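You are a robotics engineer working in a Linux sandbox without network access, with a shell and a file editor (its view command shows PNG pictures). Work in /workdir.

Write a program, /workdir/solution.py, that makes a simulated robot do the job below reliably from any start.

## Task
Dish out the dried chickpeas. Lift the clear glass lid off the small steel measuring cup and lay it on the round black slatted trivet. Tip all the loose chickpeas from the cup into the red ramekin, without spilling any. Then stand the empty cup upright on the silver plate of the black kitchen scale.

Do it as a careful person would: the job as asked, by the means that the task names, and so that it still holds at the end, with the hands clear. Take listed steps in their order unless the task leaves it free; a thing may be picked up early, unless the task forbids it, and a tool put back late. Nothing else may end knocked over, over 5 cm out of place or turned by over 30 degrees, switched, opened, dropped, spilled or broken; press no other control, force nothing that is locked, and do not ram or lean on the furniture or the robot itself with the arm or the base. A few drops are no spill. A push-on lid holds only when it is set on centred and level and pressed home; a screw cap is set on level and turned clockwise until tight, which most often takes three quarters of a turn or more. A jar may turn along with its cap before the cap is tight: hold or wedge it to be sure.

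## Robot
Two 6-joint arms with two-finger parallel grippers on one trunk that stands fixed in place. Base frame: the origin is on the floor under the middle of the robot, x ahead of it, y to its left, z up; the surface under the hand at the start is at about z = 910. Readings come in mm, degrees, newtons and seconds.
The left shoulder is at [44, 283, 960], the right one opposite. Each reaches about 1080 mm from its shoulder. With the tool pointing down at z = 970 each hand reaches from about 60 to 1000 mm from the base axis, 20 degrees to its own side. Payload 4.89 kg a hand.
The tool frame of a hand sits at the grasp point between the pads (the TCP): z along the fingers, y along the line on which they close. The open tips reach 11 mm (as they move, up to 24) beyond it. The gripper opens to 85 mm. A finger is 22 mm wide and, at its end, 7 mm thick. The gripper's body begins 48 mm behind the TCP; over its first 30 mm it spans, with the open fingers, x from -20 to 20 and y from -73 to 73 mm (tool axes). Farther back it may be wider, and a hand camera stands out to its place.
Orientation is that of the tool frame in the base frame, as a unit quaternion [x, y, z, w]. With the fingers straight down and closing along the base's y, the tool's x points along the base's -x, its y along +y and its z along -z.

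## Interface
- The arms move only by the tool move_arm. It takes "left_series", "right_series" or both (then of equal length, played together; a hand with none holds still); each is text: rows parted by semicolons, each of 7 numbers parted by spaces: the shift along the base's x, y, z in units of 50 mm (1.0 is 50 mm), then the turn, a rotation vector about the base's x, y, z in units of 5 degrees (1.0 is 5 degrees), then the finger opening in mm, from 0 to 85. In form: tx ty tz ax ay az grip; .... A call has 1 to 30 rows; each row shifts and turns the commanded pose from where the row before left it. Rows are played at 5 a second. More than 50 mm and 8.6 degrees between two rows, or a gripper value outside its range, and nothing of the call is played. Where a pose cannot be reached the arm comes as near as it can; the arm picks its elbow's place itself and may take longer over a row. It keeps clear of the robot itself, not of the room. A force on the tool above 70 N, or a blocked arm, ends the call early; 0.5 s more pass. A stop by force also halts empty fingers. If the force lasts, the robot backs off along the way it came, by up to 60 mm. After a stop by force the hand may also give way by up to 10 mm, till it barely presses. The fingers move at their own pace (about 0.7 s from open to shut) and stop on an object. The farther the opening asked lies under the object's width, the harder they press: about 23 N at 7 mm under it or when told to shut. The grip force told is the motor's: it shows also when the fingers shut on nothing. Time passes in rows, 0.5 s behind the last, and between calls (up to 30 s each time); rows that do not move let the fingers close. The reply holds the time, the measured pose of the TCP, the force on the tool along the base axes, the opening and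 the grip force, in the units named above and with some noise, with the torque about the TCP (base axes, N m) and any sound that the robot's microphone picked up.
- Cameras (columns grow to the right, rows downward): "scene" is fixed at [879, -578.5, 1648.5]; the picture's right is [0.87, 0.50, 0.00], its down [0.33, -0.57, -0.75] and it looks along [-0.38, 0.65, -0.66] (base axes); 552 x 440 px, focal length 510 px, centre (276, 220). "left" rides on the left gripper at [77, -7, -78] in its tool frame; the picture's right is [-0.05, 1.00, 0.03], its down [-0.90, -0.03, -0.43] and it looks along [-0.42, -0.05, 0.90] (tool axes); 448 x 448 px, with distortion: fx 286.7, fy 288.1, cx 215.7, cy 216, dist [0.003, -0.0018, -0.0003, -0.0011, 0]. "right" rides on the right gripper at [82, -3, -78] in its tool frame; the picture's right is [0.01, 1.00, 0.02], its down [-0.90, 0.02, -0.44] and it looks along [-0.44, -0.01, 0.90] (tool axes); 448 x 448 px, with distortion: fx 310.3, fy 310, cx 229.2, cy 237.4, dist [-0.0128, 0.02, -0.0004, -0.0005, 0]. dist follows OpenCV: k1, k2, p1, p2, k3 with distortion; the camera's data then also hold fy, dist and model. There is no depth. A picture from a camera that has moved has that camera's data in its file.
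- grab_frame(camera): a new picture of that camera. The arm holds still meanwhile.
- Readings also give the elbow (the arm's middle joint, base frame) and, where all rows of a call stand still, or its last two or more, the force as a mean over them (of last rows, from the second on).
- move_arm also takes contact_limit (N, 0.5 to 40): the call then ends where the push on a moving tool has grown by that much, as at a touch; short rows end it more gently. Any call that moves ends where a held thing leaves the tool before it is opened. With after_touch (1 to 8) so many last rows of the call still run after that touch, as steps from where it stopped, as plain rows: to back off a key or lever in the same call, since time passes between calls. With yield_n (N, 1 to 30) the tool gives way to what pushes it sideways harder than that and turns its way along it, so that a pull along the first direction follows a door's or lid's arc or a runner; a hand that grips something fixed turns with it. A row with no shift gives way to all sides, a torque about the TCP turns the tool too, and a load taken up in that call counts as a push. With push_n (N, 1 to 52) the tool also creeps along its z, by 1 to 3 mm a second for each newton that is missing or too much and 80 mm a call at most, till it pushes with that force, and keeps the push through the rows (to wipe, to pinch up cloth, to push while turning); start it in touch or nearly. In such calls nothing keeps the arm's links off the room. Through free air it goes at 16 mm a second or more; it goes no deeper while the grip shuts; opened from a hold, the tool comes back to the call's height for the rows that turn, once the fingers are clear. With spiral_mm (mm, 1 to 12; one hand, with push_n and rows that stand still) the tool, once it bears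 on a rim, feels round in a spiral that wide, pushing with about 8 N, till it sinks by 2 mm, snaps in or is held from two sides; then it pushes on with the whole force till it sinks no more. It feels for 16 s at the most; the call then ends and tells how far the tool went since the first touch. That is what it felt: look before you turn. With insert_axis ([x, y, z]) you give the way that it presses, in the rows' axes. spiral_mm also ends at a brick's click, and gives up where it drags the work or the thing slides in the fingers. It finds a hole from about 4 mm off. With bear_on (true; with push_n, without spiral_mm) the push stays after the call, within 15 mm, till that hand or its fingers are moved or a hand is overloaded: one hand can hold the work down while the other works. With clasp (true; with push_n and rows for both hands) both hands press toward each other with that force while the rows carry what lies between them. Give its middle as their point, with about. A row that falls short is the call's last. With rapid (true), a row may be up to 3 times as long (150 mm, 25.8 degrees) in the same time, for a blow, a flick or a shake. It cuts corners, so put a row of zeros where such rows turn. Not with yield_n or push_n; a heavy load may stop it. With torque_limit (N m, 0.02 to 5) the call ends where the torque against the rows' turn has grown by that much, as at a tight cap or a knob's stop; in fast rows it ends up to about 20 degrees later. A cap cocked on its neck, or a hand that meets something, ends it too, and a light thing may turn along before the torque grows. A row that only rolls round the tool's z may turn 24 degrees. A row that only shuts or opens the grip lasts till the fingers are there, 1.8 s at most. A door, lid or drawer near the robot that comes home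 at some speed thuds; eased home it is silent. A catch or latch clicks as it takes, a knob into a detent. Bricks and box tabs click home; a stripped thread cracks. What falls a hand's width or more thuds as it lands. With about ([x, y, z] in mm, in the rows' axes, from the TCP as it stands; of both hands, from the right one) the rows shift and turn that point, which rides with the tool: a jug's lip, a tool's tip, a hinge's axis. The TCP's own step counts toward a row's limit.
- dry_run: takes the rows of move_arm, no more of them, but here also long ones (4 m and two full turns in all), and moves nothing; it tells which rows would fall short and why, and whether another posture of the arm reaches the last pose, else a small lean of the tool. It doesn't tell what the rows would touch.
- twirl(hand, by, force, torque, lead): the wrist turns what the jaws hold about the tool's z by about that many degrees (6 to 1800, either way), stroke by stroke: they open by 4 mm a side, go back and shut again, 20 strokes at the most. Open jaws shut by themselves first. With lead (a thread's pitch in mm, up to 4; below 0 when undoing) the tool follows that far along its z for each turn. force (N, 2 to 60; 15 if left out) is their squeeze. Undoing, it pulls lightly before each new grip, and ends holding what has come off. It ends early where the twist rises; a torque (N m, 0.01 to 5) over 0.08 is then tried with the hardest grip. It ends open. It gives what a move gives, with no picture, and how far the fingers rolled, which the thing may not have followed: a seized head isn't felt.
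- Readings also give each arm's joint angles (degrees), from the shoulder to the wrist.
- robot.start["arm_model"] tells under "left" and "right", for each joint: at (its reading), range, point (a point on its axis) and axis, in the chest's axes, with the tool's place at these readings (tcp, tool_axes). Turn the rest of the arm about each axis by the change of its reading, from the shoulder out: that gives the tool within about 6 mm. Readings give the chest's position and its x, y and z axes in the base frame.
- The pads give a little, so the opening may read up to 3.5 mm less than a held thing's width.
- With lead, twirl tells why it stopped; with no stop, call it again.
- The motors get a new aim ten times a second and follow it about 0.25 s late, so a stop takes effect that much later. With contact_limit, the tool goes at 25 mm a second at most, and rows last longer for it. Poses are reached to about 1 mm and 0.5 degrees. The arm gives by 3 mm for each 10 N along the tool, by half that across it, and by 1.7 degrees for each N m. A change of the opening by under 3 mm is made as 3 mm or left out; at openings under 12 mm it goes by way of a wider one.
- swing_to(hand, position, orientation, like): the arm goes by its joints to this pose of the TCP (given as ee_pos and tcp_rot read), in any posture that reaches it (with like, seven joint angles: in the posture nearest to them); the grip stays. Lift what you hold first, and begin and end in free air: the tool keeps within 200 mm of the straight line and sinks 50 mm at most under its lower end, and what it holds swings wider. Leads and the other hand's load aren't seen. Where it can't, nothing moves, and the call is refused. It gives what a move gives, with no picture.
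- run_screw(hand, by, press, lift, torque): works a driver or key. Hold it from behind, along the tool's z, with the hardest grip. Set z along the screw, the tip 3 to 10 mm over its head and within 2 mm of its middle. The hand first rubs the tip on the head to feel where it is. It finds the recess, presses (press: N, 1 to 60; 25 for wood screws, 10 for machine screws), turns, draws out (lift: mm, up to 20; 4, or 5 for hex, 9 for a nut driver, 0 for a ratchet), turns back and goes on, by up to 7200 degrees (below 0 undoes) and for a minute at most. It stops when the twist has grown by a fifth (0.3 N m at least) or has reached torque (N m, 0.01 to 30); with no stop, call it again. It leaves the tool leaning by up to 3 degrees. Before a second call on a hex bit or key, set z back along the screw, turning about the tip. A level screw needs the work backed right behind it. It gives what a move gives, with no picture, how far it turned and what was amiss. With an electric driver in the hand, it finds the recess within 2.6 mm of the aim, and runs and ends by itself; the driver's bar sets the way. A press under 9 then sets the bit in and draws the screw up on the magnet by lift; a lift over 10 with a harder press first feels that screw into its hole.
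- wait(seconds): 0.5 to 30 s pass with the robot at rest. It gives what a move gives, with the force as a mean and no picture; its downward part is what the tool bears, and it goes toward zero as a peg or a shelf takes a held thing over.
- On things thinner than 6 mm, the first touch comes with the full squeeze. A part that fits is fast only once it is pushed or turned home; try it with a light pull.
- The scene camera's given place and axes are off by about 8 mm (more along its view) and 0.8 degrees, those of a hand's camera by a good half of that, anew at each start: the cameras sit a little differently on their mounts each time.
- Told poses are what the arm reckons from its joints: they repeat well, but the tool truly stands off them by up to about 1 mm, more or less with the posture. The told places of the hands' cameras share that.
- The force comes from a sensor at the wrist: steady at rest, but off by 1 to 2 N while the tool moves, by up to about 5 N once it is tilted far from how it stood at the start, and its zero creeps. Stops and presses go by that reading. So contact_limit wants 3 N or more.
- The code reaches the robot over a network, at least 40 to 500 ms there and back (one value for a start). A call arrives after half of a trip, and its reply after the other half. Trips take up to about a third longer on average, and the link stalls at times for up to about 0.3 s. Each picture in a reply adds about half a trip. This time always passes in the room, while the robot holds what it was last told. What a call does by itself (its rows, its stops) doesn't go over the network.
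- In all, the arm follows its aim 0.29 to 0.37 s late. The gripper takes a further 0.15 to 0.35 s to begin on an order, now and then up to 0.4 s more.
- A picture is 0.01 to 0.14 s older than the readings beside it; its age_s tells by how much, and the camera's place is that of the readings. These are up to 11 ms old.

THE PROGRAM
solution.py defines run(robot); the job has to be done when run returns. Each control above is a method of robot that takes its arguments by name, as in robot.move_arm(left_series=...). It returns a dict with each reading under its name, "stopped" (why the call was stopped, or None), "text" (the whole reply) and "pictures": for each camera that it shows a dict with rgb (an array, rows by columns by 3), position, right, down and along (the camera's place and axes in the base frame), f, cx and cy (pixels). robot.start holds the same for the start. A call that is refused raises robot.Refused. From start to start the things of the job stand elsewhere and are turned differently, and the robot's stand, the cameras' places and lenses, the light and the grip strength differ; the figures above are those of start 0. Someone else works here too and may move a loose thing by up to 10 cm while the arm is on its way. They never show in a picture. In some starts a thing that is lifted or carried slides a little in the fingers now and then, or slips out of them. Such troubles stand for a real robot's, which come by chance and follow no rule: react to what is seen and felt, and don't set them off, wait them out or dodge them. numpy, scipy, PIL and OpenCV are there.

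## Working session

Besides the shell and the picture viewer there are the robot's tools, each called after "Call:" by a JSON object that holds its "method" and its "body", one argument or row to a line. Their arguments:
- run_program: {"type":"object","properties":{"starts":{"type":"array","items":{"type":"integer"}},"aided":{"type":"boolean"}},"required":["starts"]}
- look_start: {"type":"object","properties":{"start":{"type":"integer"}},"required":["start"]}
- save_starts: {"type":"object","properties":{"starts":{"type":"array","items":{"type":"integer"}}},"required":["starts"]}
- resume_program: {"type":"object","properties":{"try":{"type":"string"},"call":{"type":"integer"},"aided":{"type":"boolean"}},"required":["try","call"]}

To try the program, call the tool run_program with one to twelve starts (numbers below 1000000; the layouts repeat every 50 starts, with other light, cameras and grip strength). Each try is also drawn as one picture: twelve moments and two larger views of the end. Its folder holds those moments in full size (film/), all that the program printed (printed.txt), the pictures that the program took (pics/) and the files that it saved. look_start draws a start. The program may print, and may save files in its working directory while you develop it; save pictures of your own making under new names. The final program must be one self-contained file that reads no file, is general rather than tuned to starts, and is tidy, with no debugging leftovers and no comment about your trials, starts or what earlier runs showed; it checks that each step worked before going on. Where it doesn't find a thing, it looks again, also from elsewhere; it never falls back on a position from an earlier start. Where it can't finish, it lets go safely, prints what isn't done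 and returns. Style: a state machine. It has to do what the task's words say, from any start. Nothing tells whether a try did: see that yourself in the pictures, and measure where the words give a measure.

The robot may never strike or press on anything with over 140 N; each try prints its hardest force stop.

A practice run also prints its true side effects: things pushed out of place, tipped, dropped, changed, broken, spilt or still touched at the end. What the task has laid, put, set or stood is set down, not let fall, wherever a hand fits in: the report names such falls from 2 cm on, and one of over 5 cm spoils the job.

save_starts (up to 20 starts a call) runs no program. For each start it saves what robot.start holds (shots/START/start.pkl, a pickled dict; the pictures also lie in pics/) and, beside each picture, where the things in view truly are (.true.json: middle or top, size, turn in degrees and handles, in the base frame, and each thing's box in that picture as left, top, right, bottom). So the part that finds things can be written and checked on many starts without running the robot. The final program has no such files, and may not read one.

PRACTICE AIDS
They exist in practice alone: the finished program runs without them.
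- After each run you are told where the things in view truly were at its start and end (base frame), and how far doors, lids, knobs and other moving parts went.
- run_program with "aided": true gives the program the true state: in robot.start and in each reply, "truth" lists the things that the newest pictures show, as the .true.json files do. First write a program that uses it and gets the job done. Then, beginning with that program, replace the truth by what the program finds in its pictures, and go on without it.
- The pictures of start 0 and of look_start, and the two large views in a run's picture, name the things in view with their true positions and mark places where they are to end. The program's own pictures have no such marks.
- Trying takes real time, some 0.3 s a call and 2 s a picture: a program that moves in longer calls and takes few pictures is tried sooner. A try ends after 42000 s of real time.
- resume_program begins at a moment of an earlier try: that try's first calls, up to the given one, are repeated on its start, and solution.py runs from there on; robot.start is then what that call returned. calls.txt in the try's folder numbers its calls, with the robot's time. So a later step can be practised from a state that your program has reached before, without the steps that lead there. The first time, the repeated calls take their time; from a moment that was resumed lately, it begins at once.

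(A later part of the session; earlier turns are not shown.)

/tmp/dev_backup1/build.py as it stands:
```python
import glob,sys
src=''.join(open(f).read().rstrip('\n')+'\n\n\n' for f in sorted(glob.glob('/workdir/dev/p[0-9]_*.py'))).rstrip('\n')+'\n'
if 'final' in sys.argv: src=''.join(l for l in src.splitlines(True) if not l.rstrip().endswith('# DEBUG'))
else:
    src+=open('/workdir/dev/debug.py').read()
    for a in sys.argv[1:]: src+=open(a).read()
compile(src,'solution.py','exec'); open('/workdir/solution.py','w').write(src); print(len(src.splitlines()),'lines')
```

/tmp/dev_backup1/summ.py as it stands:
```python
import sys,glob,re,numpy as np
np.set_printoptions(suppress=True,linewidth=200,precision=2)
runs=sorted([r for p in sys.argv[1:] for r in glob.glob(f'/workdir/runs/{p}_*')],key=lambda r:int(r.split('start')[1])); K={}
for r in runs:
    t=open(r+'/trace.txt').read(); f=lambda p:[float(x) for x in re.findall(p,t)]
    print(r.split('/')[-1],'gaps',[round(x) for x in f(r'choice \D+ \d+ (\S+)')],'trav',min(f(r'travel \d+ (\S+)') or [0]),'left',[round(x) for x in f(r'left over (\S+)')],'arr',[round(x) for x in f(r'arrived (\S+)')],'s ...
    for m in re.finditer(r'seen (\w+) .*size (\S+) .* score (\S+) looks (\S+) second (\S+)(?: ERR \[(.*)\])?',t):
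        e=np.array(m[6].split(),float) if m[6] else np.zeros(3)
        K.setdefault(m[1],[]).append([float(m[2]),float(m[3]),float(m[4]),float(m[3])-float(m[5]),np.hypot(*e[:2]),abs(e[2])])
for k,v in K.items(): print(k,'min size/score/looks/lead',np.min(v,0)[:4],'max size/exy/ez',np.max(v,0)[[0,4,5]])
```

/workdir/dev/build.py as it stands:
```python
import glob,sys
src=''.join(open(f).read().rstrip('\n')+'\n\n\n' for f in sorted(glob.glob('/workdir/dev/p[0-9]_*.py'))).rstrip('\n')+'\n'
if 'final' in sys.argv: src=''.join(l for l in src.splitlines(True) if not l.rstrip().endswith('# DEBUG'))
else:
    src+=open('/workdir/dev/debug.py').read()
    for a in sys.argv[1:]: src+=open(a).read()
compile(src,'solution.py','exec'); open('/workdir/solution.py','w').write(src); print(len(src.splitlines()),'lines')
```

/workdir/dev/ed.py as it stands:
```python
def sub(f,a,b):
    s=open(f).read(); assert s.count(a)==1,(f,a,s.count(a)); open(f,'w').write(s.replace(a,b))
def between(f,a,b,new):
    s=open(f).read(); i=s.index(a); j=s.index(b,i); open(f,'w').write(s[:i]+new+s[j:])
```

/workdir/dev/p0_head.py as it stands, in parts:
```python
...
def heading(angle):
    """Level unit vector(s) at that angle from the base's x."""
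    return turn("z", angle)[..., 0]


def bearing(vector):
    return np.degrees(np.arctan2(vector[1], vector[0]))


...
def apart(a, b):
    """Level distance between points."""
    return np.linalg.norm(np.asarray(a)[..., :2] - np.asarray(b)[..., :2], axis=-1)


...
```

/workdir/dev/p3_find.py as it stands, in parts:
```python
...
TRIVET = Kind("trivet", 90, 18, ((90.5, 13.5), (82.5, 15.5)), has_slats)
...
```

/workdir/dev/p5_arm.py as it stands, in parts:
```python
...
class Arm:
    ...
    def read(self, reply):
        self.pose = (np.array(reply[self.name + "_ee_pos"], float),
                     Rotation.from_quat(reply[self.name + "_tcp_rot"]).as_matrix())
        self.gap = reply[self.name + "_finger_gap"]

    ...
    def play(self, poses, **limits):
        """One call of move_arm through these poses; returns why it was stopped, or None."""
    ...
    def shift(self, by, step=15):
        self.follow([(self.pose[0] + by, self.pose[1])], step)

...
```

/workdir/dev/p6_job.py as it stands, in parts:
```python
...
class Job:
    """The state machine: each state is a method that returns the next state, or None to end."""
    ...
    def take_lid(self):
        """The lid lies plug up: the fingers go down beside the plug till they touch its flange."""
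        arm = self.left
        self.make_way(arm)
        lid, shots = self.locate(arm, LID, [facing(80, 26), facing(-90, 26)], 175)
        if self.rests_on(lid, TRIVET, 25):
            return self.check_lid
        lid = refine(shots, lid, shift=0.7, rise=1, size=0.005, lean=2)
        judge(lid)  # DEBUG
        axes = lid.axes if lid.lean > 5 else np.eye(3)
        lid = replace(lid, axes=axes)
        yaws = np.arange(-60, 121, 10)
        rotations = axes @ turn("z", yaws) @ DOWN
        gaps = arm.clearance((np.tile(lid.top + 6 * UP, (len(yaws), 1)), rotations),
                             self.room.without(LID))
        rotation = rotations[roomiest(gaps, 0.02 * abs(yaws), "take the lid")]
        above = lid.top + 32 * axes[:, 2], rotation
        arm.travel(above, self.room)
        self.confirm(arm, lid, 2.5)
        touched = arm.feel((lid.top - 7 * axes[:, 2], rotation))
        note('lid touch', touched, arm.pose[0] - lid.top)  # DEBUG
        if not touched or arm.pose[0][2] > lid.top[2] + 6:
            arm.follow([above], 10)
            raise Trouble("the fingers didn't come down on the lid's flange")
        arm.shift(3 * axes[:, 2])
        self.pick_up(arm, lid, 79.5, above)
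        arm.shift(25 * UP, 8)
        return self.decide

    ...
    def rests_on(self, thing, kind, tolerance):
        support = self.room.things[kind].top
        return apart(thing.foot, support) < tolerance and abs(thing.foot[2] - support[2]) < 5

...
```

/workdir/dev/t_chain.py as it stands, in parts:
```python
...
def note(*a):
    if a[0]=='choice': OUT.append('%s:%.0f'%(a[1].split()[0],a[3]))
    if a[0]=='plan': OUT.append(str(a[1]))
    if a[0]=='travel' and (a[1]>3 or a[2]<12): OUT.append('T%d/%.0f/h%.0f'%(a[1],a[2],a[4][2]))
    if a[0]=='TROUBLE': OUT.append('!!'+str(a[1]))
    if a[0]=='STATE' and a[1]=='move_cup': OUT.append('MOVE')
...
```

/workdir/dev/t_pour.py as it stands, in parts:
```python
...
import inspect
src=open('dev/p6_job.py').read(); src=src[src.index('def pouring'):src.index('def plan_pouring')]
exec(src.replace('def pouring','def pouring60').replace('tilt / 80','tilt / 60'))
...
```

Call:
{"method": "run_program", "body": {
  "starts": [104,107,109,112,118,20,21,22,23,24]
}}

```text
start 104: the program ran to its end; ended at 228 s after 100 calls; force stops 0; side effects: none; picture: runs/021_start104/film.png
truly, at the start (base frame, mm): glass jar lid middle [441.0, -33.0, 975.0], turned -86.0 degrees; trivet top [464.0, 211.0, 932.0], turned -91.0 degrees; measuring cup middle [444.0, -75.0, 940.0], turned -86.0 degrees; ramekin middle [623.0, 103.0, 937.0], turned 120.0 degrees; scale plate top [875.0, -89.0, 934.0], turned -75.0 degrees; coconut oil bowl middle [472.0, -272.0, 948.0], turned -86.0 degrees; trivet middle [464.0, 211.0, 923.0], turned -91.0 degrees; coconut oil lump middle [461.0, -260.0, 927.0]; lavender bottle cap middle [484.0, -371.0, 975.0], turned -27.0 degrees; coconut oil lump middle [457.0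, -292.0, 925.0]; coconut oil lump middle [495.0, -280.0, 927.0]; coconut oil lump middle [485.0, -297.0, 926.0]; ribbed glass bowl middle [610.0, -173.0, 959.0], turned -97.0 degrees; tea tree bottle cap middle [535.0, -384.0, 975.0], turned -84.0 degrees; lavender oil bottle middle [484.0, -371.0, 946.0], turned -27.0 degrees
truly, at the end (base frame, mm): glass jar lid middle [464.0, 211.0, 941.0], turned -86.0 degrees; trivet top [464.0, 211.0, 932.0], turned -91.0 degrees; measuring cup middle [865.0, -130.0, 960.0], turned -103.0 degrees; ramekin middle [623.0, 103.0, 937.0], turned 120.0 degrees; scale plate top [875.0, -89.0, 934.0], turned -75.0 degrees; lavender bottle cap middle [484.0, -371.0, 975.0], turned -27.0 degrees; pot holder middle [442.0, 448.0, 920.0], turned -135.0 degrees; tea tree bottle cap middle [535.0, -384.0, 975.0], turned -84.0 degrees; lavender oil bottle middle [484.0, -371.0, 946.0], turned -27.0 degrees; teaspoon middle [429.0, -695.0, 921.0], turned 74.0 degrees; spoon middle [499.0, -634.0, 923.0], turned 77.0 degrees; tea tree oil bottle middle [535.0, -384.0, 946.0], turned -84.0 degrees; coconut oil bowl middle [472.0, -272.0, 948.0], turned -86.0 degrees
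truly, parts that move: scale power button slides from 0 (shut) to 2 (open) mm: -0 at the start, -0 to -0 on the way, -0 at the end; scale tare button slides from 0 (shut) to 2 (open) mm: -0 at the start, -0 to -0 on the way, -0 at the end; hot plate dial turns from 0 (shut) to 165 (open) degrees: 0 at the start, 0 to 0 on the way, 0 at the end; top island chest drawer slides from 0 (shut) to 475 (open) mm: 0 at the start, 0 to 0 on the way, 0 at the end
The job is done.

start 107: the program ran to its end; ended at 305 s after 127 calls; force stops 0; side effects: none; picture: runs/021_start107/film.png
truly, at the start (base frame, mm): glass jar lid middle [421.0, -41.0, 976.0], turned -94.0 degrees; trivet top [443.0, 114.0, 933.0], turned -90.0 degrees; measuring cup middle [418.0, -83.0, 941.0], turned -94.0 degrees; ramekin middle [647.0, 32.0, 938.0], turned 81.0 degrees; scale plate top [824.0, -172.0, 935.0], turned -85.0 degrees; coconut oil bowl middle [419.0, -281.0, 950.0], turned -94.0 degrees; ribbed glass bowl middle [550.0, -197.0, 960.0], turned -56.0 degrees; lavender bottle cap middle [422.0, -375.0, 976.0], turned -96.0 degrees; coconut oil lump middle [409.0, -268.0, 928.0]; coconut oil lump middle [441.0, -293.0, 928.0]; coconut oil lump middle [402.0, -300.0, 926.0]; coconut oil lump middle [429.0, -308.0, 927.0]; tea tree bottle cap middle [459.0, -422.0, 976.0], turned -81.0 degrees; lavender oil bottle middle [422.0, -375.0, 947.0], turned -96.0 degrees; trivet middle [443.0, 114.0, 924.0], turned -90.0 degrees; shea butter bowl middle [552.0, -356.0, 950.0], turned -84.0 degrees
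truly, at the end (base frame, mm): glass jar lid middle [443.0, 114.0, 942.0], turned -98.0 degrees; trivet top [443.0, 114.0, 933.0], turned -90.0 degrees; measuring cup middle [782.0, -164.0, 961.0], turned 169.0 degrees; ramekin middle [647.0, 32.0, 938.0], turned 81.0 degrees; scale plate top [824.0, -172.0, 935.0], turned -85.0 degrees; tea tree bottle cap middle [459.0, -422.0, 976.0], turned -81.0 degrees; lavender bottle cap middle [422.0, -375.0, 976.0], turned -96.0 degrees; tea tree oil bottle middle [459.0, -422.0, 947.0], turned -81.0 degrees; lavender oil bottle middle [422.0, -375.0, 947.0], turned -96.0 degrees; teaspoon middle [320.0, -665.0, 922.0], turned 63.0 degrees; spoon middle [370.0, -679.0, 924.0], turned 56.0 degrees; pot holder middle [485.0, 417.0, 921.0], turned -102.0 degrees; timer dial middle [482.0, -727.0, 963.0], turned to 0.0 degrees (shut 0.0, open 355.0); lotion jar lid middle [559.0, -653.0, 962.0], turned -145.0 degrees; coconut oil bowl middle [419.0, -281.0, 950.0], turned -94.0 degrees; coconut oil lump middle [429.0, -308.0, 927.0]
truly, parts that move: scale power button slides from 0 (shut) to 2 (open) mm: -0 at the start, -0 to -0 on the way, -0 at the end; scale tare button slides from 0 (shut) to 2 (open) mm: -0 at the start, -0 to -0 on the way, -0 at the end; hot plate dial turns from 0 (shut) to 165 (open) degrees: 0 at the start, 0 to 0 on the way, 0 at the end; timer dial turns from 0 (shut) to 355 (open) degrees: 0 at the start, 0 to 0 on the way, 0 at the end
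lay_lid: the lid slipped out of the fingers
The job is done.

start 109: the program ran to its end; ended at 206 s after 95 calls; force stops 0; side effects: none; picture: runs/021_start109/film.png
truly, at the start (base frame, mm): glass jar lid middle [405.0, 12.0, 965.0], turned -87.0 degrees; trivet top [424.0, 234.0, 923.0], turned -121.0 degrees; measuring cup middle [407.0, -30.0, 931.0], turned -87.0 degrees; ramekin middle [635.0, 174.0, 928.0], turned 78.0 degrees; scale plate top [844.0, -73.0, 925.0], turned -85.0 degrees; hot plate dial middle [612.0, 353.0, 973.0], turned to 0.0 degrees (shut 0.0, open 165.0); trivet middle [424.0, 234.0, 914.0], turned -121.0 degrees; coconut oil bowl middle [432.0, -227.0, 939.0], turned -87.0 degrees; ribbed glass bowl middle [569.0, -89.0, 950.0], turned -119.0 degrees; coconut oil lump middle [421.0, -215.0, 918.0]; shallow saucepan middle [695.0, 465.0, 1022.0], turned 133.0 degrees; coconut oil lump middle [417.0, -247.0, 916.0]; coconut oil lump middle [455.0, -236.0, 918.0]; pot holder middle [420.0, 504.0, 911.0], turned -77.0 degrees; coconut oil lump middle [445.0, -252.0, 917.0]; lavender bottle cap middle [436.0, -338.0, 966.0], turned -36.0 degrees
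truly, at the end (base frame, mm): glass jar lid middle [426.0, 235.0, 931.0], turned -87.0 degrees; trivet top [424.0, 234.0, 923.0], turned -121.0 degrees; measuring cup middle [841.0, -111.0, 950.0], turned -93.0 degrees; ramekin middle [635.0, 174.0, 928.0], turned 78.0 degrees; scale plate top [844.0, -73.0, 925.0], turned -85.0 degrees; lavender bottle cap middle [436.0, -338.0, 966.0], turned -36.0 degrees; pot holder middle [420.0, 504.0, 911.0], turned -77.0 degrees; tea tree bottle cap middle [493.0, -360.0, 966.0], turned -79.0 degrees; spoon middle [449.0, -592.0, 914.0], turned 92.0 degrees; teaspoon middle [382.0, -650.0, 912.0], turned 73.0 degrees; lavender oil bottle middle [436.0, -338.0, 937.0], turned -36.0 degrees; timer dial middle [548.0, -662.0, 953.0], turned to 0.0 degrees (shut 0.0, open 355.0); tea tree oil bottle middle [493.0, -360.0, 937.0], turned -79.0 degrees; lotion jar lid middle [620.0, -579.0, 952.0], turned -78.0 degrees; kitchen timer middle [548.0, -662.0, 922.0], turned -102.0 degrees
truly, parts that move: hot plate dial turns from 0 (shut) to 165 (open) degrees: 0 at the start, 0 to 0 on the way, 0 at the end; scale power button slides from 0 (shut) to 2 (open) mm: -0 at the start, -0 to -0 on the way, -0 at the end; scale tare button slides from 0 (shut) to 2 (open) mm: -0 at the start, -0 to -0 on the way, -0 at the end; timer dial turns from 0 (shut) to 355 (open) degrees: 0 at the start, 0 to 0 on the way, 0 at the end
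The job is done.

start 112: the program ran to its end; ended at 232 s after 95 calls; force stops 0; side effects: none; picture: runs/021_start112/film.png
truly, at the start (base frame, mm): glass jar lid middle [417.0, -15.0, 970.0], turned -90.0 degrees; trivet top [461.0, 262.0, 927.0], turned -177.0 degrees; measuring cup middle [417.0, -58.0, 935.0], turned -90.0 degrees; ramekin middle [618.0, 147.0, 932.0], turned 91.0 degrees; scale plate top [856.0, -91.0, 929.0], turned -75.0 degrees; coconut oil bowl middle [432.0, -256.0, 944.0], turned -90.0 degrees; lavender bottle cap middle [476.0, -336.0, 970.0], turned -71.0 degrees; coconut oil lump middle [422.0, -243.0, 922.0]; ribbed glass bowl middle [598.0, -153.0, 954.0], turned -79.0 degrees; coconut oil lump middle [455.0, -265.0, 922.0]; trivet middle [461.0, 262.0, 918.0], turned -177.0 degrees; coconut oil lump middle [417.0, -275.0, 920.0]; coconut oil lump middle [444.0, -281.0, 921.0]; tea tree bottle cap middle [441.0, -394.0, 970.0], turned -142.0 degrees; lavender oil bottle middle [476.0, -336.0, 941.0], turned -71.0 degrees; shea butter bowl middle [571.0, -321.0, 944.0], turned -80.0 degrees
truly, at the end (base frame, mm): glass jar lid middle [463.0, 262.0, 936.0], turned -91.0 degrees; trivet top [461.0, 262.0, 927.0], turned -177.0 degrees; measuring cup middle [852.0, -133.0, 955.0], turned -98.0 degrees; ramekin middle [618.0, 147.0, 932.0], turned 91.0 degrees; scale plate top [856.0, -91.0, 929.0], turned -75.0 degrees; tea tree bottle cap middle [441.0, -394.0, 970.0], turned -142.0 degrees; tea tree oil bottle middle [441.0, -394.0, 941.0], turned -142.0 degrees; lavender bottle cap middle [476.0, -336.0, 970.0], turned -71.0 degrees; pot holder middle [464.0, 497.0, 915.0], turned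 -90.0 degrees; teaspoon middle [362.0, -675.0, 916.0], turned 70.0 degrees; spoon middle [450.0, -641.0, 918.0], turned 92.0 degrees; timer dial middle [527.0, -695.0, 957.0], turned to 0.0 degrees (shut 0.0, open 355.0); lavender oil bottle middle [476.0, -336.0, 941.0], turned -71.0 degrees; lotion jar lid middle [617.0, -574.0, 956.0], turned -70.0 degrees; kitchen timer middle [527.0, -695.0, 926.0], turned -105.0 degrees; coconut oil bowl middle [432.0, -256.0, 944.0], turned -90.0 degrees
truly, parts that move: scale power button slides from 0 (shut) to 2 (open) mm: -0 at the start, -0 to -0 on the way, -0 at the end; scale tare button slides from 0 (shut) to 2 (open) mm: -0 at the start, -0 to -0 on the way, -0 at the end; hot plate dial turns from 0 (shut) to 165 (open) degrees: 0 at the start, 0 to 0 on the way, 0 at the end; top island chest drawer slides from 0 (shut) to 475 (open) mm: 0 at the start, 0 to 0 on the way, 0 at the end; timer dial turns from 0 (shut) to 355 (open) degrees: 0 at the start, 0 to 0 on the way, 0 at the end
The job is done.

start 118: the program ran to its end; ended at 227 s after 109 calls; force stops 0; side effects: none; picture: runs/021_start118/film.png
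truly, at the start (base frame, mm): glass jar lid middle [432.0, -48.0, 970.0], turned -92.0 degrees; trivet top [445.0, 228.0, 928.0], turned 106.0 degrees; measuring cup middle [431.0, -91.0, 936.0], turned -92.0 degrees; ramekin middle [615.0, 97.0, 933.0], turned -109.0 degrees; scale plate top [842.0, -138.0, 929.0], turned -81.0 degrees; trivet middle [445.0, 228.0, 919.0], turned 106.0 degrees; hot plate dial middle [664.0, 276.0, 977.0], turned to 0.0 degrees (shut 0.0, open 165.0); coconut oil bowl middle [441.0, -289.0, 944.0], turned -92.0 degrees; ribbed glass bowl middle [569.0, -187.0, 955.0], turned -98.0 degrees; coconut oil lump middle [431.0, -276.0, 923.0]; pot holder middle [495.0, 479.0, 916.0], turned -109.0 degrees; coconut oil lump middle [425.0, -308.0, 921.0]; coconut oil lump middle [463.0, -299.0, 922.0]; coconut oil lump middle [452.0, -315.0, 921.0]
truly, at the end (base frame, mm): glass jar lid middle [444.0, 230.0, 936.0], turned -94.0 degrees; trivet top [445.0, 228.0, 928.0], turned 106.0 degrees; measuring cup middle [821.0, -103.0, 955.0], turned 122.0 degrees; ramekin middle [615.0, 97.0, 933.0], turned -109.0 degrees; scale plate top [842.0, -138.0, 929.0], turned -81.0 degrees; lavender bottle cap middle [456.0, -411.0, 971.0], turned -20.0 degrees; tea tree bottle cap middle [495.0, -433.0, 971.0], turned -63.0 degrees; lavender oil bottle middle [456.0, -411.0, 942.0], turned -20.0 degrees; tea tree oil bottle middle [495.0, -433.0, 942.0], turned -63.0 degrees; pot holder middle [495.0, 479.0, 916.0], turned -109.0 degrees; teaspoon middle [360.0, -707.0, 917.0], turned 68.0 degrees; lotion jar lid middle [572.0, -611.0, 957.0], turned -39.0 degrees; spoon middle [438.0, -694.0, 919.0], turned 57.0 degrees; coconut oil bowl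 middle [441.0, -289.0, 944.0], turned -92.0 degrees; timer dial middle [524.0, -731.0, 958.0], turned to 0.0 degrees (shut 0.0, open 355.0); coconut oil lump middle [425.0, -308.0, 921.0]
truly, parts that move: hot plate dial turns from 0 (shut) to 165 (open) degrees: 0 at the start, 0 to 0 on the way, 0 at the end; scale power button slides from 0 (shut) to 2 (open) mm: -0 at the start, -0 to -0 on the way, -0 at the end; scale tare button slides from 0 (shut) to 2 (open) mm: -0 at the start, -0 to -0 on the way, -0 at the end; top island chest drawer slides from 0 (shut) to 475 (open) mm: 0 at the start, 0 to 0 on the way, 0 at the end; timer dial turns from 0 (shut) to 355 (open) degrees: 0 at the start, 0 to 0 on the way, 0 at the end
take_cup: the cup slipped out of the fingers
The job is done.

start 20: the program ran to its end; ended at 239 s after 109 calls; force stops 0; side effects: none; picture: runs/021_start20/film.png
truly, at the start (base frame, mm): glass jar lid middle [451.0, 1.0, 964.0], turned -86.0 degrees; trivet top [457.0, 295.0, 922.0], turned -172.0 degrees; measuring cup middle [454.0, -41.0, 930.0], turned -86.0 degrees; ramekin middle [480.0, 136.0, 927.0], turned 27.0 degrees; scale plate top [905.0, -55.0, 924.0], turned -75.0 degrees; trivet middle [457.0, 295.0, 913.0], turned -172.0 degrees; coconut oil bowl middle [484.0, -238.0, 938.0], turned -86.0 degrees; hot plate dial middle [648.0, 347.0, 972.0], turned to 0.0 degrees (shut 0.0, open 165.0); coconut oil lump middle [473.0, -226.0, 917.0]; lavender bottle cap middle [515.0, -332.0, 965.0], turned -83.0 degrees; coconut oil lump middle [470.0, -258.0, 915.0]; ribbed glass bowl middle [609.0, -134.0, 949.0], turned -39.0 degrees; coconut oil lump middle [507.0, -246.0, 917.0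]; coconut oil lump middle [498.0, -262.0, 916.0]
truly, at the end (base frame, mm): glass jar lid middle [458.0, 297.0, 930.0], turned -82.0 degrees; trivet top [457.0, 295.0, 922.0], turned -172.0 degrees; measuring cup middle [872.0, -29.0, 949.0], turned 141.0 degrees; ramekin middle [480.0, 136.0, 927.0], turned 27.0 degrees; scale plate top [905.0, -55.0, 924.0], turned -75.0 degrees; pot holder middle [436.0, 527.0, 910.0], turned -87.0 degrees; tea tree bottle cap middle [547.0, -403.0, 965.0], turned -74.0 degrees; lavender bottle cap middle [515.0, -332.0, 965.0], turned -83.0 degrees; teaspoon middle [446.0, -661.0, 911.0], turned 74.0 degrees; spoon middle [524.0, -602.0, 913.0], turned 79.0 degrees; tea tree oil bottle middle [547.0, -403.0, 936.0], turned -74.0 degrees; lavender oil bottle middle [515.0, -332.0, 936.0], turned -83.0 degrees; trivet middle [457.0, 295.0, 913.0], turned -172.0 degrees
truly, parts that move: hot plate dial turns from 0 (shut) to 165 (open) degrees: 0 at the start, 0 to 0 on the way, 0 at the end; scale power button slides from 0 (shut) to 2 (open) mm: -0 at the start, -0 to -0 on the way, -0 at the end; scale tare button slides from 0 (shut) to 2 (open) mm: -0 at the start, -0 to -0 on the way, -0 at the end; top island chest drawer slides from 0 (shut) to 475 (open) mm: 0 at the start, 0 to 0 on the way, 0 at the end
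take_cup: the cup slipped out of the fingers
The job is done.

start 21: the program ran to its end; ended at 220 s after 98 calls; force stops 0; side effects: none; picture: runs/021_start21/film.png
truly, at the start (base frame, mm): glass jar lid middle [451.0, -26.0, 973.0], turned -89.0 degrees; trivet top [453.0, 186.0, 931.0], turned -47.0 degrees; measuring cup middle [452.0, -68.0, 939.0], turned -89.0 degrees; ramekin middle [669.0, 9.0, 936.0], turned 151.0 degrees; scale plate top [899.0, -120.0, 933.0], turned -76.0 degrees; coconut oil bowl middle [469.0, -266.0, 947.0], turned -89.0 degrees; lavender bottle cap middle [490.0, -368.0, 974.0], turned -74.0 degrees; coconut oil lump middle [458.0, -254.0, 926.0]; coconut oil lump middle [453.0, -285.0, 924.0]; coconut oil lump middle [492.0, -276.0, 926.0]; coconut oil lump middle [481.0, -291.0, 925.0]; ribbed glass bowl middle [607.0, -163.0, 958.0], turned -102.0 degrees; tea tree bottle cap middle [492.0, -420.0, 974.0], turned -133.0 degrees; lavender oil bottle middle [490.0, -368.0, 945.0], turned -74.0 degrees; shea butter bowl middle [608.0, -330.0, 947.0], turned -79.0 degrees; shea butter lump middle [592.0, -313.0, 924.0]
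truly, at the end (base frame, mm): glass jar lid middle [454.0, 187.0, 939.0], turned -90.0 degrees; trivet top [453.0, 186.0, 931.0], turned -47.0 degrees; measuring cup middle [870.0, -92.0, 958.0], turned 138.0 degrees; ramekin middle [669.0, 9.0, 936.0], turned 151.0 degrees; scale plate top [899.0, -120.0, 933.0], turned -76.0 degrees; tea tree bottle cap middle [492.0, -420.0, 974.0], turned -133.0 degrees; lavender bottle cap middle [490.0, -368.0, 974.0], turned -74.0 degrees; tea tree oil bottle middle [492.0, -420.0, 945.0], turned -133.0 degrees; spoon middle [455.0, -639.0, 922.0], turned 81.0 degrees; teaspoon middle [390.0, -682.0, 920.0], turned 83.0 degrees; pot holder middle [485.0, 454.0, 919.0], turned -47.0 degrees; lavender oil bottle middle [490.0, -368.0, 945.0], turned -74.0 degrees; timer dial middle [568.0, -705.0, 961.0], turned to 0.0 degrees (shut 0.0, open 355.0); coconut oil bowl middle [469.0, -266.0, 947.0], turned -89.0 degrees; coconut oil lump middle [453.0, -285.0, 924.0]
truly, parts that move: scale power button slides from 0 (shut) to 2 (open) mm: -0 at the start, -0 to -0 on the way, -0 at the end; scale tare button slides from 0 (shut) to 2 (open) mm: -0 at the start, -0 to -0 on the way, -0 at the end; hot plate dial turns from 0 (shut) to 165 (open) degrees: 0 at the start, 0 to 0 on the way, 0 at the end; timer dial turns from 0 (shut) to 355 (open) degrees: 0 at the start, 0 to 0 on the way, 0 at the end; top island chest drawer slides from 0 (shut) to 475 (open) mm: 0 at the start, 0 to 0 on the way, 0 at the end
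The job is done.

start 22: the program ran to its end; ended at 198 s after 95 calls; force stops 0; side effects: none; picture: runs/021_start22/film.png
truly, at the start (base frame, mm): glass jar lid middle [470.0, -102.0, 976.0], turned -96.0 degrees; trivet top [528.0, 54.0, 934.0], turned -87.0 degrees; measuring cup middle [466.0, -144.0, 942.0], turned -96.0 degrees; ramekin middle [707.0, -27.0, 939.0], turned -82.0 degrees; scale plate top [871.0, -248.0, 935.0], turned -90.0 degrees; coconut oil bowl middle [461.0, -343.0, 950.0], turned -96.0 degrees; lavender bottle cap middle [452.0, -451.0, 976.0], turned -108.0 degrees; coconut oil lump middle [452.0, -329.0, 929.0]; coconut oil lump middle [443.0, -360.0, 927.0]; coconut oil lump middle [482.0, -355.0, 928.0]; coconut oil lump middle [470.0, -369.0, 927.0]; ribbed glass bowl middle [587.0, -212.0, 961.0], turned -111.0 degrees; lavender oil bottle middle [452.0, -451.0, 947.0], turned -108.0 degrees; tea tree bottle cap middle [515.0, -494.0, 976.0], turned -139.0 degrees; trivet middle [528.0, 54.0, 925.0], turned -87.0 degrees
truly, at the end (base frame, mm): glass jar lid middle [529.0, 53.0, 942.0], turned -96.0 degrees; trivet top [528.0, 54.0, 934.0], turned -87.0 degrees; measuring cup middle [857.0, -287.0, 961.0], turned -111.0 degrees; ramekin middle [707.0, -27.0, 939.0], turned -82.0 degrees; scale plate top [871.0, -248.0, 935.0], turned -90.0 degrees; lavender bottle cap middle [452.0, -451.0, 976.0], turned -108.0 degrees; tea tree bottle cap middle [515.0, -494.0, 976.0], turned -139.0 degrees; lavender oil bottle middle [452.0, -451.0, 947.0], turned -108.0 degrees; tea tree oil bottle middle [515.0, -494.0, 947.0], turned -139.0 degrees; coconut oil bowl middle [461.0, -343.0,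 950.0], turned -96.0 degrees; coconut oil lump middle [443.0, -360.0, 927.0]; coconut oil lump middle [470.0, -369.0, 927.0]; coconut oil lump middle [482.0, -355.0, 928.0]; coconut oil lump middle [452.0, -329.0, 929.0]; teaspoon middle [349.0, -753.0, 923.0], turned 64.0 degrees; spoon middle [421.0, -736.0, 925.0], turned 44.0 degrees
truly, parts that move: scale power button slides from 0 (shut) to 2 (open) mm: -0 at the start, -0 to -0 on the way, -0 at the end; scale tare button slides from 0 (shut) to 2 (open) mm: -0 at the start, -0 to -0 on the way, -0 at the end; hot plate dial turns from 0 (shut) to 165 (open) degrees: 0 at the start, 0 to 0 on the way, 0 at the end; top island chest drawer slides from 0 (shut) to 475 (open) mm: 0 at the start, 0 to 0 on the way, 0 at the end
The job is done.

start 23: the program ran to its end; ended at 204 s after 95 calls; force stops 0; side effects: none; picture: runs/021_start23/film.png
truly, at the start (base frame, mm): glass jar lid middle [452.0, -1.0, 977.0], turned -86.0 degrees; trivet top [463.0, 239.0, 934.0], turned 46.0 degrees; measuring cup middle [455.0, -43.0, 942.0], turned -86.0 degrees; ramekin middle [793.0, 148.0, 939.0], turned -52.0 degrees; scale plate top [890.0, -78.0, 936.0], turned -71.0 degrees; coconut oil bowl middle [485.0, -239.0, 951.0], turned -86.0 degrees; coconut oil lump middle [474.0, -227.0, 929.0]; ribbed glass bowl middle [592.0, -110.0, 961.0], turned -89.0 degrees; coconut oil lump middle [471.0, -259.0, 927.0]; tea tree bottle cap middle [484.0, -346.0, 977.0], turned -65.0 degrees; lavender bottle cap middle [535.0, -316.0, 977.0], turned -67.0 degrees; coconut oil lump middle [509.0, -247.0, 929.0]; trivet middle [463.0, 239.0, 925.0], turned 46.0 degrees; coconut oil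 lump middle [499.0, -264.0, 928.0]; tea tree oil bottle middle [484.0, -346.0, 948.0], turned -65.0 degrees; lavender oil bottle middle [535.0, -316.0, 948.0], turned -67.0 degrees
truly, at the end (base frame, mm): glass jar lid middle [465.0, 240.0, 943.0], turned -85.0 degrees; trivet top [463.0, 239.0, 934.0], turned 46.0 degrees; measuring cup middle [898.0, -118.0, 962.0], turned -79.0 degrees; ramekin middle [793.0, 148.0, 939.0], turned -52.0 degrees; scale plate top [890.0, -78.0, 936.0], turned -71.0 degrees; tea tree bottle cap middle [484.0, -346.0, 977.0], turned -65.0 degrees; pot holder middle [445.0, 460.0, 922.0], turned -136.0 degrees; teaspoon middle [448.0, -663.0, 923.0], turned 74.0 degrees; tea tree oil bottle middle [484.0, -346.0, 948.0], turned -65.0 degrees; lavender bottle cap middle [535.0, -316.0, 977.0], turned -67.0 degrees; spoon middle [527.0, -625.0, 925.0], turned 62.0 degrees; lavender oil bottle middle [535.0, -316.0, 948.0], turned -67.0 degrees
truly, parts that move: scale power button slides from 0 (shut) to 2 (open) mm: -0 at the start, -0 to -0 on the way, -0 at the end; scale tare button slides from 0 (shut) to 2 (open) mm: -0 at the start, -0 to -0 on the way, -0 at the end; hot plate dial turns from 0 (shut) to 165 (open) degrees: 0 at the start, 0 to 0 on the way, 0 at the end; top island chest drawer slides from 0 (shut) to 475 (open) mm: 0 at the start, 0 to 0 on the way, 0 at the end
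The job is done.

start 24: the program ran to its end; ended at 270 s after 111 calls; force stops 0; side effects: none; picture: runs/021_start24/film.png
truly, at the start (base frame, mm): glass jar lid middle [402.0, -109.0, 978.0], turned -95.0 degrees; trivet top [429.0, 83.0, 936.0], turned 111.0 degrees; measuring cup middle [398.0, -151.0, 944.0], turned -95.0 degrees; ramekin middle [645.0, 71.0, 941.0], turned -113.0 degrees; scale plate top [811.0, -262.0, 938.0], turned -106.0 degrees; lavender bottle cap middle [431.0, -434.0, 979.0], turned -77.0 degrees; coconut oil bowl middle [395.0, -351.0, 952.0], turned -95.0 degrees; ribbed glass bowl middle [538.0, -249.0, 963.0], turned -87.0 degrees; tea tree bottle cap middle [395.0, -476.0, 979.0], turned -98.0 degrees; coconut oil lump middle [417.0, -362.0, 931.0]; shea butter bowl middle [527.0, -428.0, 952.0], turned -85.0 degrees; lavender oil bottle middle [431.0, -434.0, 950.0], turned -77.0 degrees; coconut oil lump middle [386.0, -338.0, 931.0]; coconut oil lump middle [405.0, -377.0, 930.0]; coconut oil lump middle [378.0, -369.0, 929.0]; shea butter lump middle [512.0, -410.0, 929.0]
truly, at the end (base frame, mm): glass jar lid middle [429.0, 82.0, 944.0], turned -97.0 degrees; trivet top [429.0, 83.0, 936.0], turned 111.0 degrees; measuring cup middle [772.0, -246.0, 963.0], turned 158.0 degrees; ramekin middle [645.0, 71.0, 941.0], turned -113.0 degrees; scale plate top [811.0, -262.0, 938.0], turned -106.0 degrees; tea tree bottle cap middle [395.0, -476.0, 979.0], turned -98.0 degrees; lavender bottle cap middle [431.0, -434.0, 979.0], turned -77.0 degrees; tea tree oil bottle middle [395.0, -476.0, 950.0], turned -98.0 degrees; lavender oil bottle middle [431.0, -434.0, 950.0], turned -77.0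 degrees; coconut oil bowl middle [395.0, -351.0, 952.0], turned -95.0 degrees; coconut oil lump middle [405.0, -377.0, 930.0]; coconut oil lump middle [378.0, -369.0, 929.0]; shea butter bowl middle [527.0, -428.0, 952.0], turned -85.0 degrees; coconut oil lump middle [417.0, -362.0, 931.0]; lotion jar lid middle [540.0, -657.0, 965.0], turned -115.0 degrees; coconut oil lump middle [386.0, -338.0, 931.0]
truly, parts that move: scale power button slides from 0 (shut) to 2 (open) mm: -0 at the start, -0 to -0 on the way, -0 at the end; scale tare button slides from 0 (shut) to 2 (open) mm: -0 at the start, -0 to -0 on the way, -0 at the end; hot plate dial turns from 0 (shut) to 165 (open) degrees: 0 at the start, 0 to 0 on the way, 0 at the end; top island chest drawer slides from 0 (shut) to 475 (open) mm: 0 at the start, 0 to 0 on the way, 0 at the end
The job is done.
```

```bash
cd /workdir && python dev/summ.py 021 2>&1 | cut -c1-260; grep -c move_cup runs/021_*/trace.txt | grep -v ':0'; sed -n '/STATE lay_lid/,/STATE pour/p' runs/021_start107/trace.txt | grep -E 'STATE|seen|choice|TROUBLE|set' | cut -c1-150
```

```text
021_start20 gaps [9, 21, 24, 15, 12, 15, 29, 29, 27] trav 14.19 left [0] arr [5989] set [2.3, 2.1] oth spsl ['the cup slipped out of the fingers'] []
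021_start21 gaps [11, 21, 15, 14, 15, 22, 24, 16] trav 14.0 left [0] arr [6447] set [1.6, 2.2] oth plss [] []
021_start22 gaps [10, -5, 14, 15, 7, 5, 0, 8] trav 15.44 left [0] arr [5496] set [0.2, -0.1] oth plss [] []
021_start23 gaps [10, 6, 15, 12, 15, 25, 33, 32] trav 12.25 left [0] arr [7325] set [0.3, 2.5] oth psls [] []
021_start24 gaps [10, 25, 24, 25, 14, 15, -2, 30, 30, 29] trav 13.19 left [0] arr [7433] set [1.6, 1.1, 1.9] oth plss [] []
021_start104 gaps [11, 26, 15, 15, 15, 10, 32, 32] trav 14.57 left [7] arr [6319] set [0.9, 1.3] oth plss [] []
021_start107 gaps [10, 9, 33, 18, 19, 15, 15, 15, 30, 22, 21] trav 14.0 left [0] arr [5935] set [2.8, 2.7, -0.3] oth plss ['the lid slipped out of the fingers'] []
021_start109 gaps [12, 12, 15, 14, 15, 30, 26, 27] trav 13.88 left [9] arr [7407] set [1.6, 2.3] oth spls [] []
021_start112 gaps [11, 26, 14, 15, 15, 32, 31, 31] trav 13.43 left [0] arr [5644] set [1.3, 2.5] oth pssl [] []
021_start118 gaps [8, 13, 17, 15, 12, 15, 29, 28, 28] trav 12.55 left [0] arr [6180] set [4.9, 2.8] oth psls ['the cup slipped out of the fingers'] []
confirm {'lid': (0.96, 1.18), 'trivet': (1.01, 1.44), 'cup': (0.96, 1.84), 'ramekin': (0.84, 3.11)}
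lid min size/score/looks/lead [0.96 0.26 3.15 0.05] max size/exy/ez [1.01 0.   0.  ]
trivet min size/score/looks/lead [1.   0.4  1.23 0.4 ] max size/exy/ez [1.01 0.   0.  ]
cup min size/score/looks/lead [0.98 0.5  1.17 0.08] max size/exy/ez [1.02 0.   0.  ]
ramekin min size/score/looks/lead [0.98 0.46 1.09 0.46] max size/exy/ez [1.03 0.   0.  ]
scale min size/score/looks/lead [0.98 0.69 1.33 0.69] max size/exy/ez [1. 0. 0.]
runs/021_start107/trace.txt:1
runs/021_start24/trace.txt:1
STATE lay_lid
TROUBLE the lid slipped out of the fingers
STATE recover
STATE decide
STATE take_lid
  seen lid [466.7  47.3 934. ] size 1.00 lean 0.00 yaw 0.00 score 0.36 looks 4.32 second 0.20 
  seen lid [466.8  47.4 934.1] size 1.00 lean 0.33 yaw -0.00 score 0.36 
choice take the lid 6 9.02 9.02
STATE decide
STATE lay_lid
  seen trivet [443.8 114.5 916. ] size 1.00 lean 0.00 yaw 0.00 score 0.45 looks 1.58 second 0.00 
set True [ 0.1 -0.6  2.8]
STATE check_lid
  seen trivet [444.  114.1 916. ] size 1.00 lean 0.00 yaw 0.00 score 0.55 looks 1.69 second 0.00 
  seen lid [444.6 114.8 934. ] size 0.98 lean 0.00 yaw 0.00 score 0.34 looks 3.87 second 0.23 
STATE decide
STATE take_cup
  seen cup [421.2 -43.4 916. ] size 0.99 lean 0.00 yaw 0.00 score 0.60 looks 1.22 second 0.45 
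  seen cup [421.2 -43.4 916. ] size 0.99 lean 0.00 yaw -93.00 score 0.60 
choice take the cup 42 32.78 32.78
STATE decide
STATE move_cup
choice set the cup down 1329 18.50 18.50
set True [-0.8 -0.2  2.7]
STATE decide
STATE take_cup
  seen cup [494.5 -23.8 916. ] size 1.01 lean 0.00 yaw 0.00 score 0.61 looks 1.22 second 0.45 
  seen cup [494.5 -23.8 916. ] size 1.01 lean 0.00 yaw 34.00 score 0.61 
choice take the cup 2 19.21 32.45
STATE decide
STATE pour
```

View /workdir/runs/021_start24/film.png

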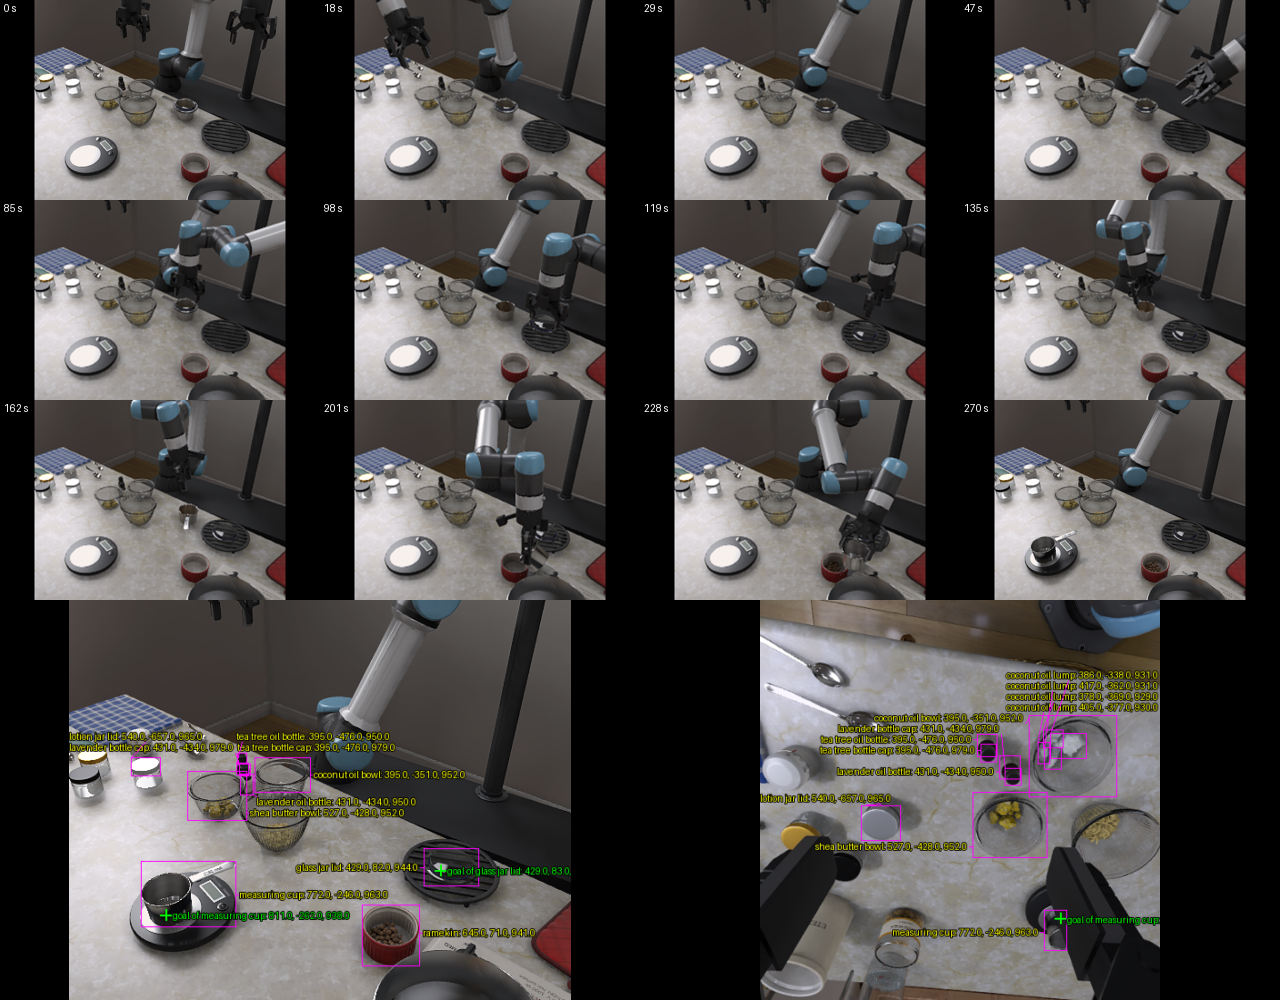

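```bash
cd /workdir && python - <<'EOF'
exec(open('dev/ed.py').read())
sub('dev/p6_job.py','''        if self.rests_on(lid, TRIVET, 25):
            return self.check_lid
''','')
EOF
cat > dev/x4.py <<'EOF'


# experiment: let the lid fall on the way
_lay = Job.lay_lid
def lay_lid(self):
    if not hasattr(self, 'forced'):
        self.forced = True
        arm = self.left
        t = self.room.things[TRIVET].foot; p = arm.pose[0]
        u = heading(bearing(t - p)); D = apart(t, p)
        T = TRUTH['ramekin']['centre']
        s = {722: D - 65, 623: D - 90, 822: D - 110, 517: 35, 635: 50, 618: 65, 615: 80, 647: D - 78}.get(round(T[0]), 60)
        note('DROP at', s, 'of', D)
        arm.shift(s * u)
        g = arm.grip; arm.grip = 85; load = arm.load; arm.load = None
        arm.play([arm.pose] * 2)
        arm.grip = g; arm.load = load
        arm.play([arm.pose] * 2)
    return _lay(self)
Job.lay_lid = lay_lid
def take_cup(self):
    return self.finish
Job.take_cup = take_cup
EOF
python dev/build.py dev/x4.py
```

```text
1255 lines
```

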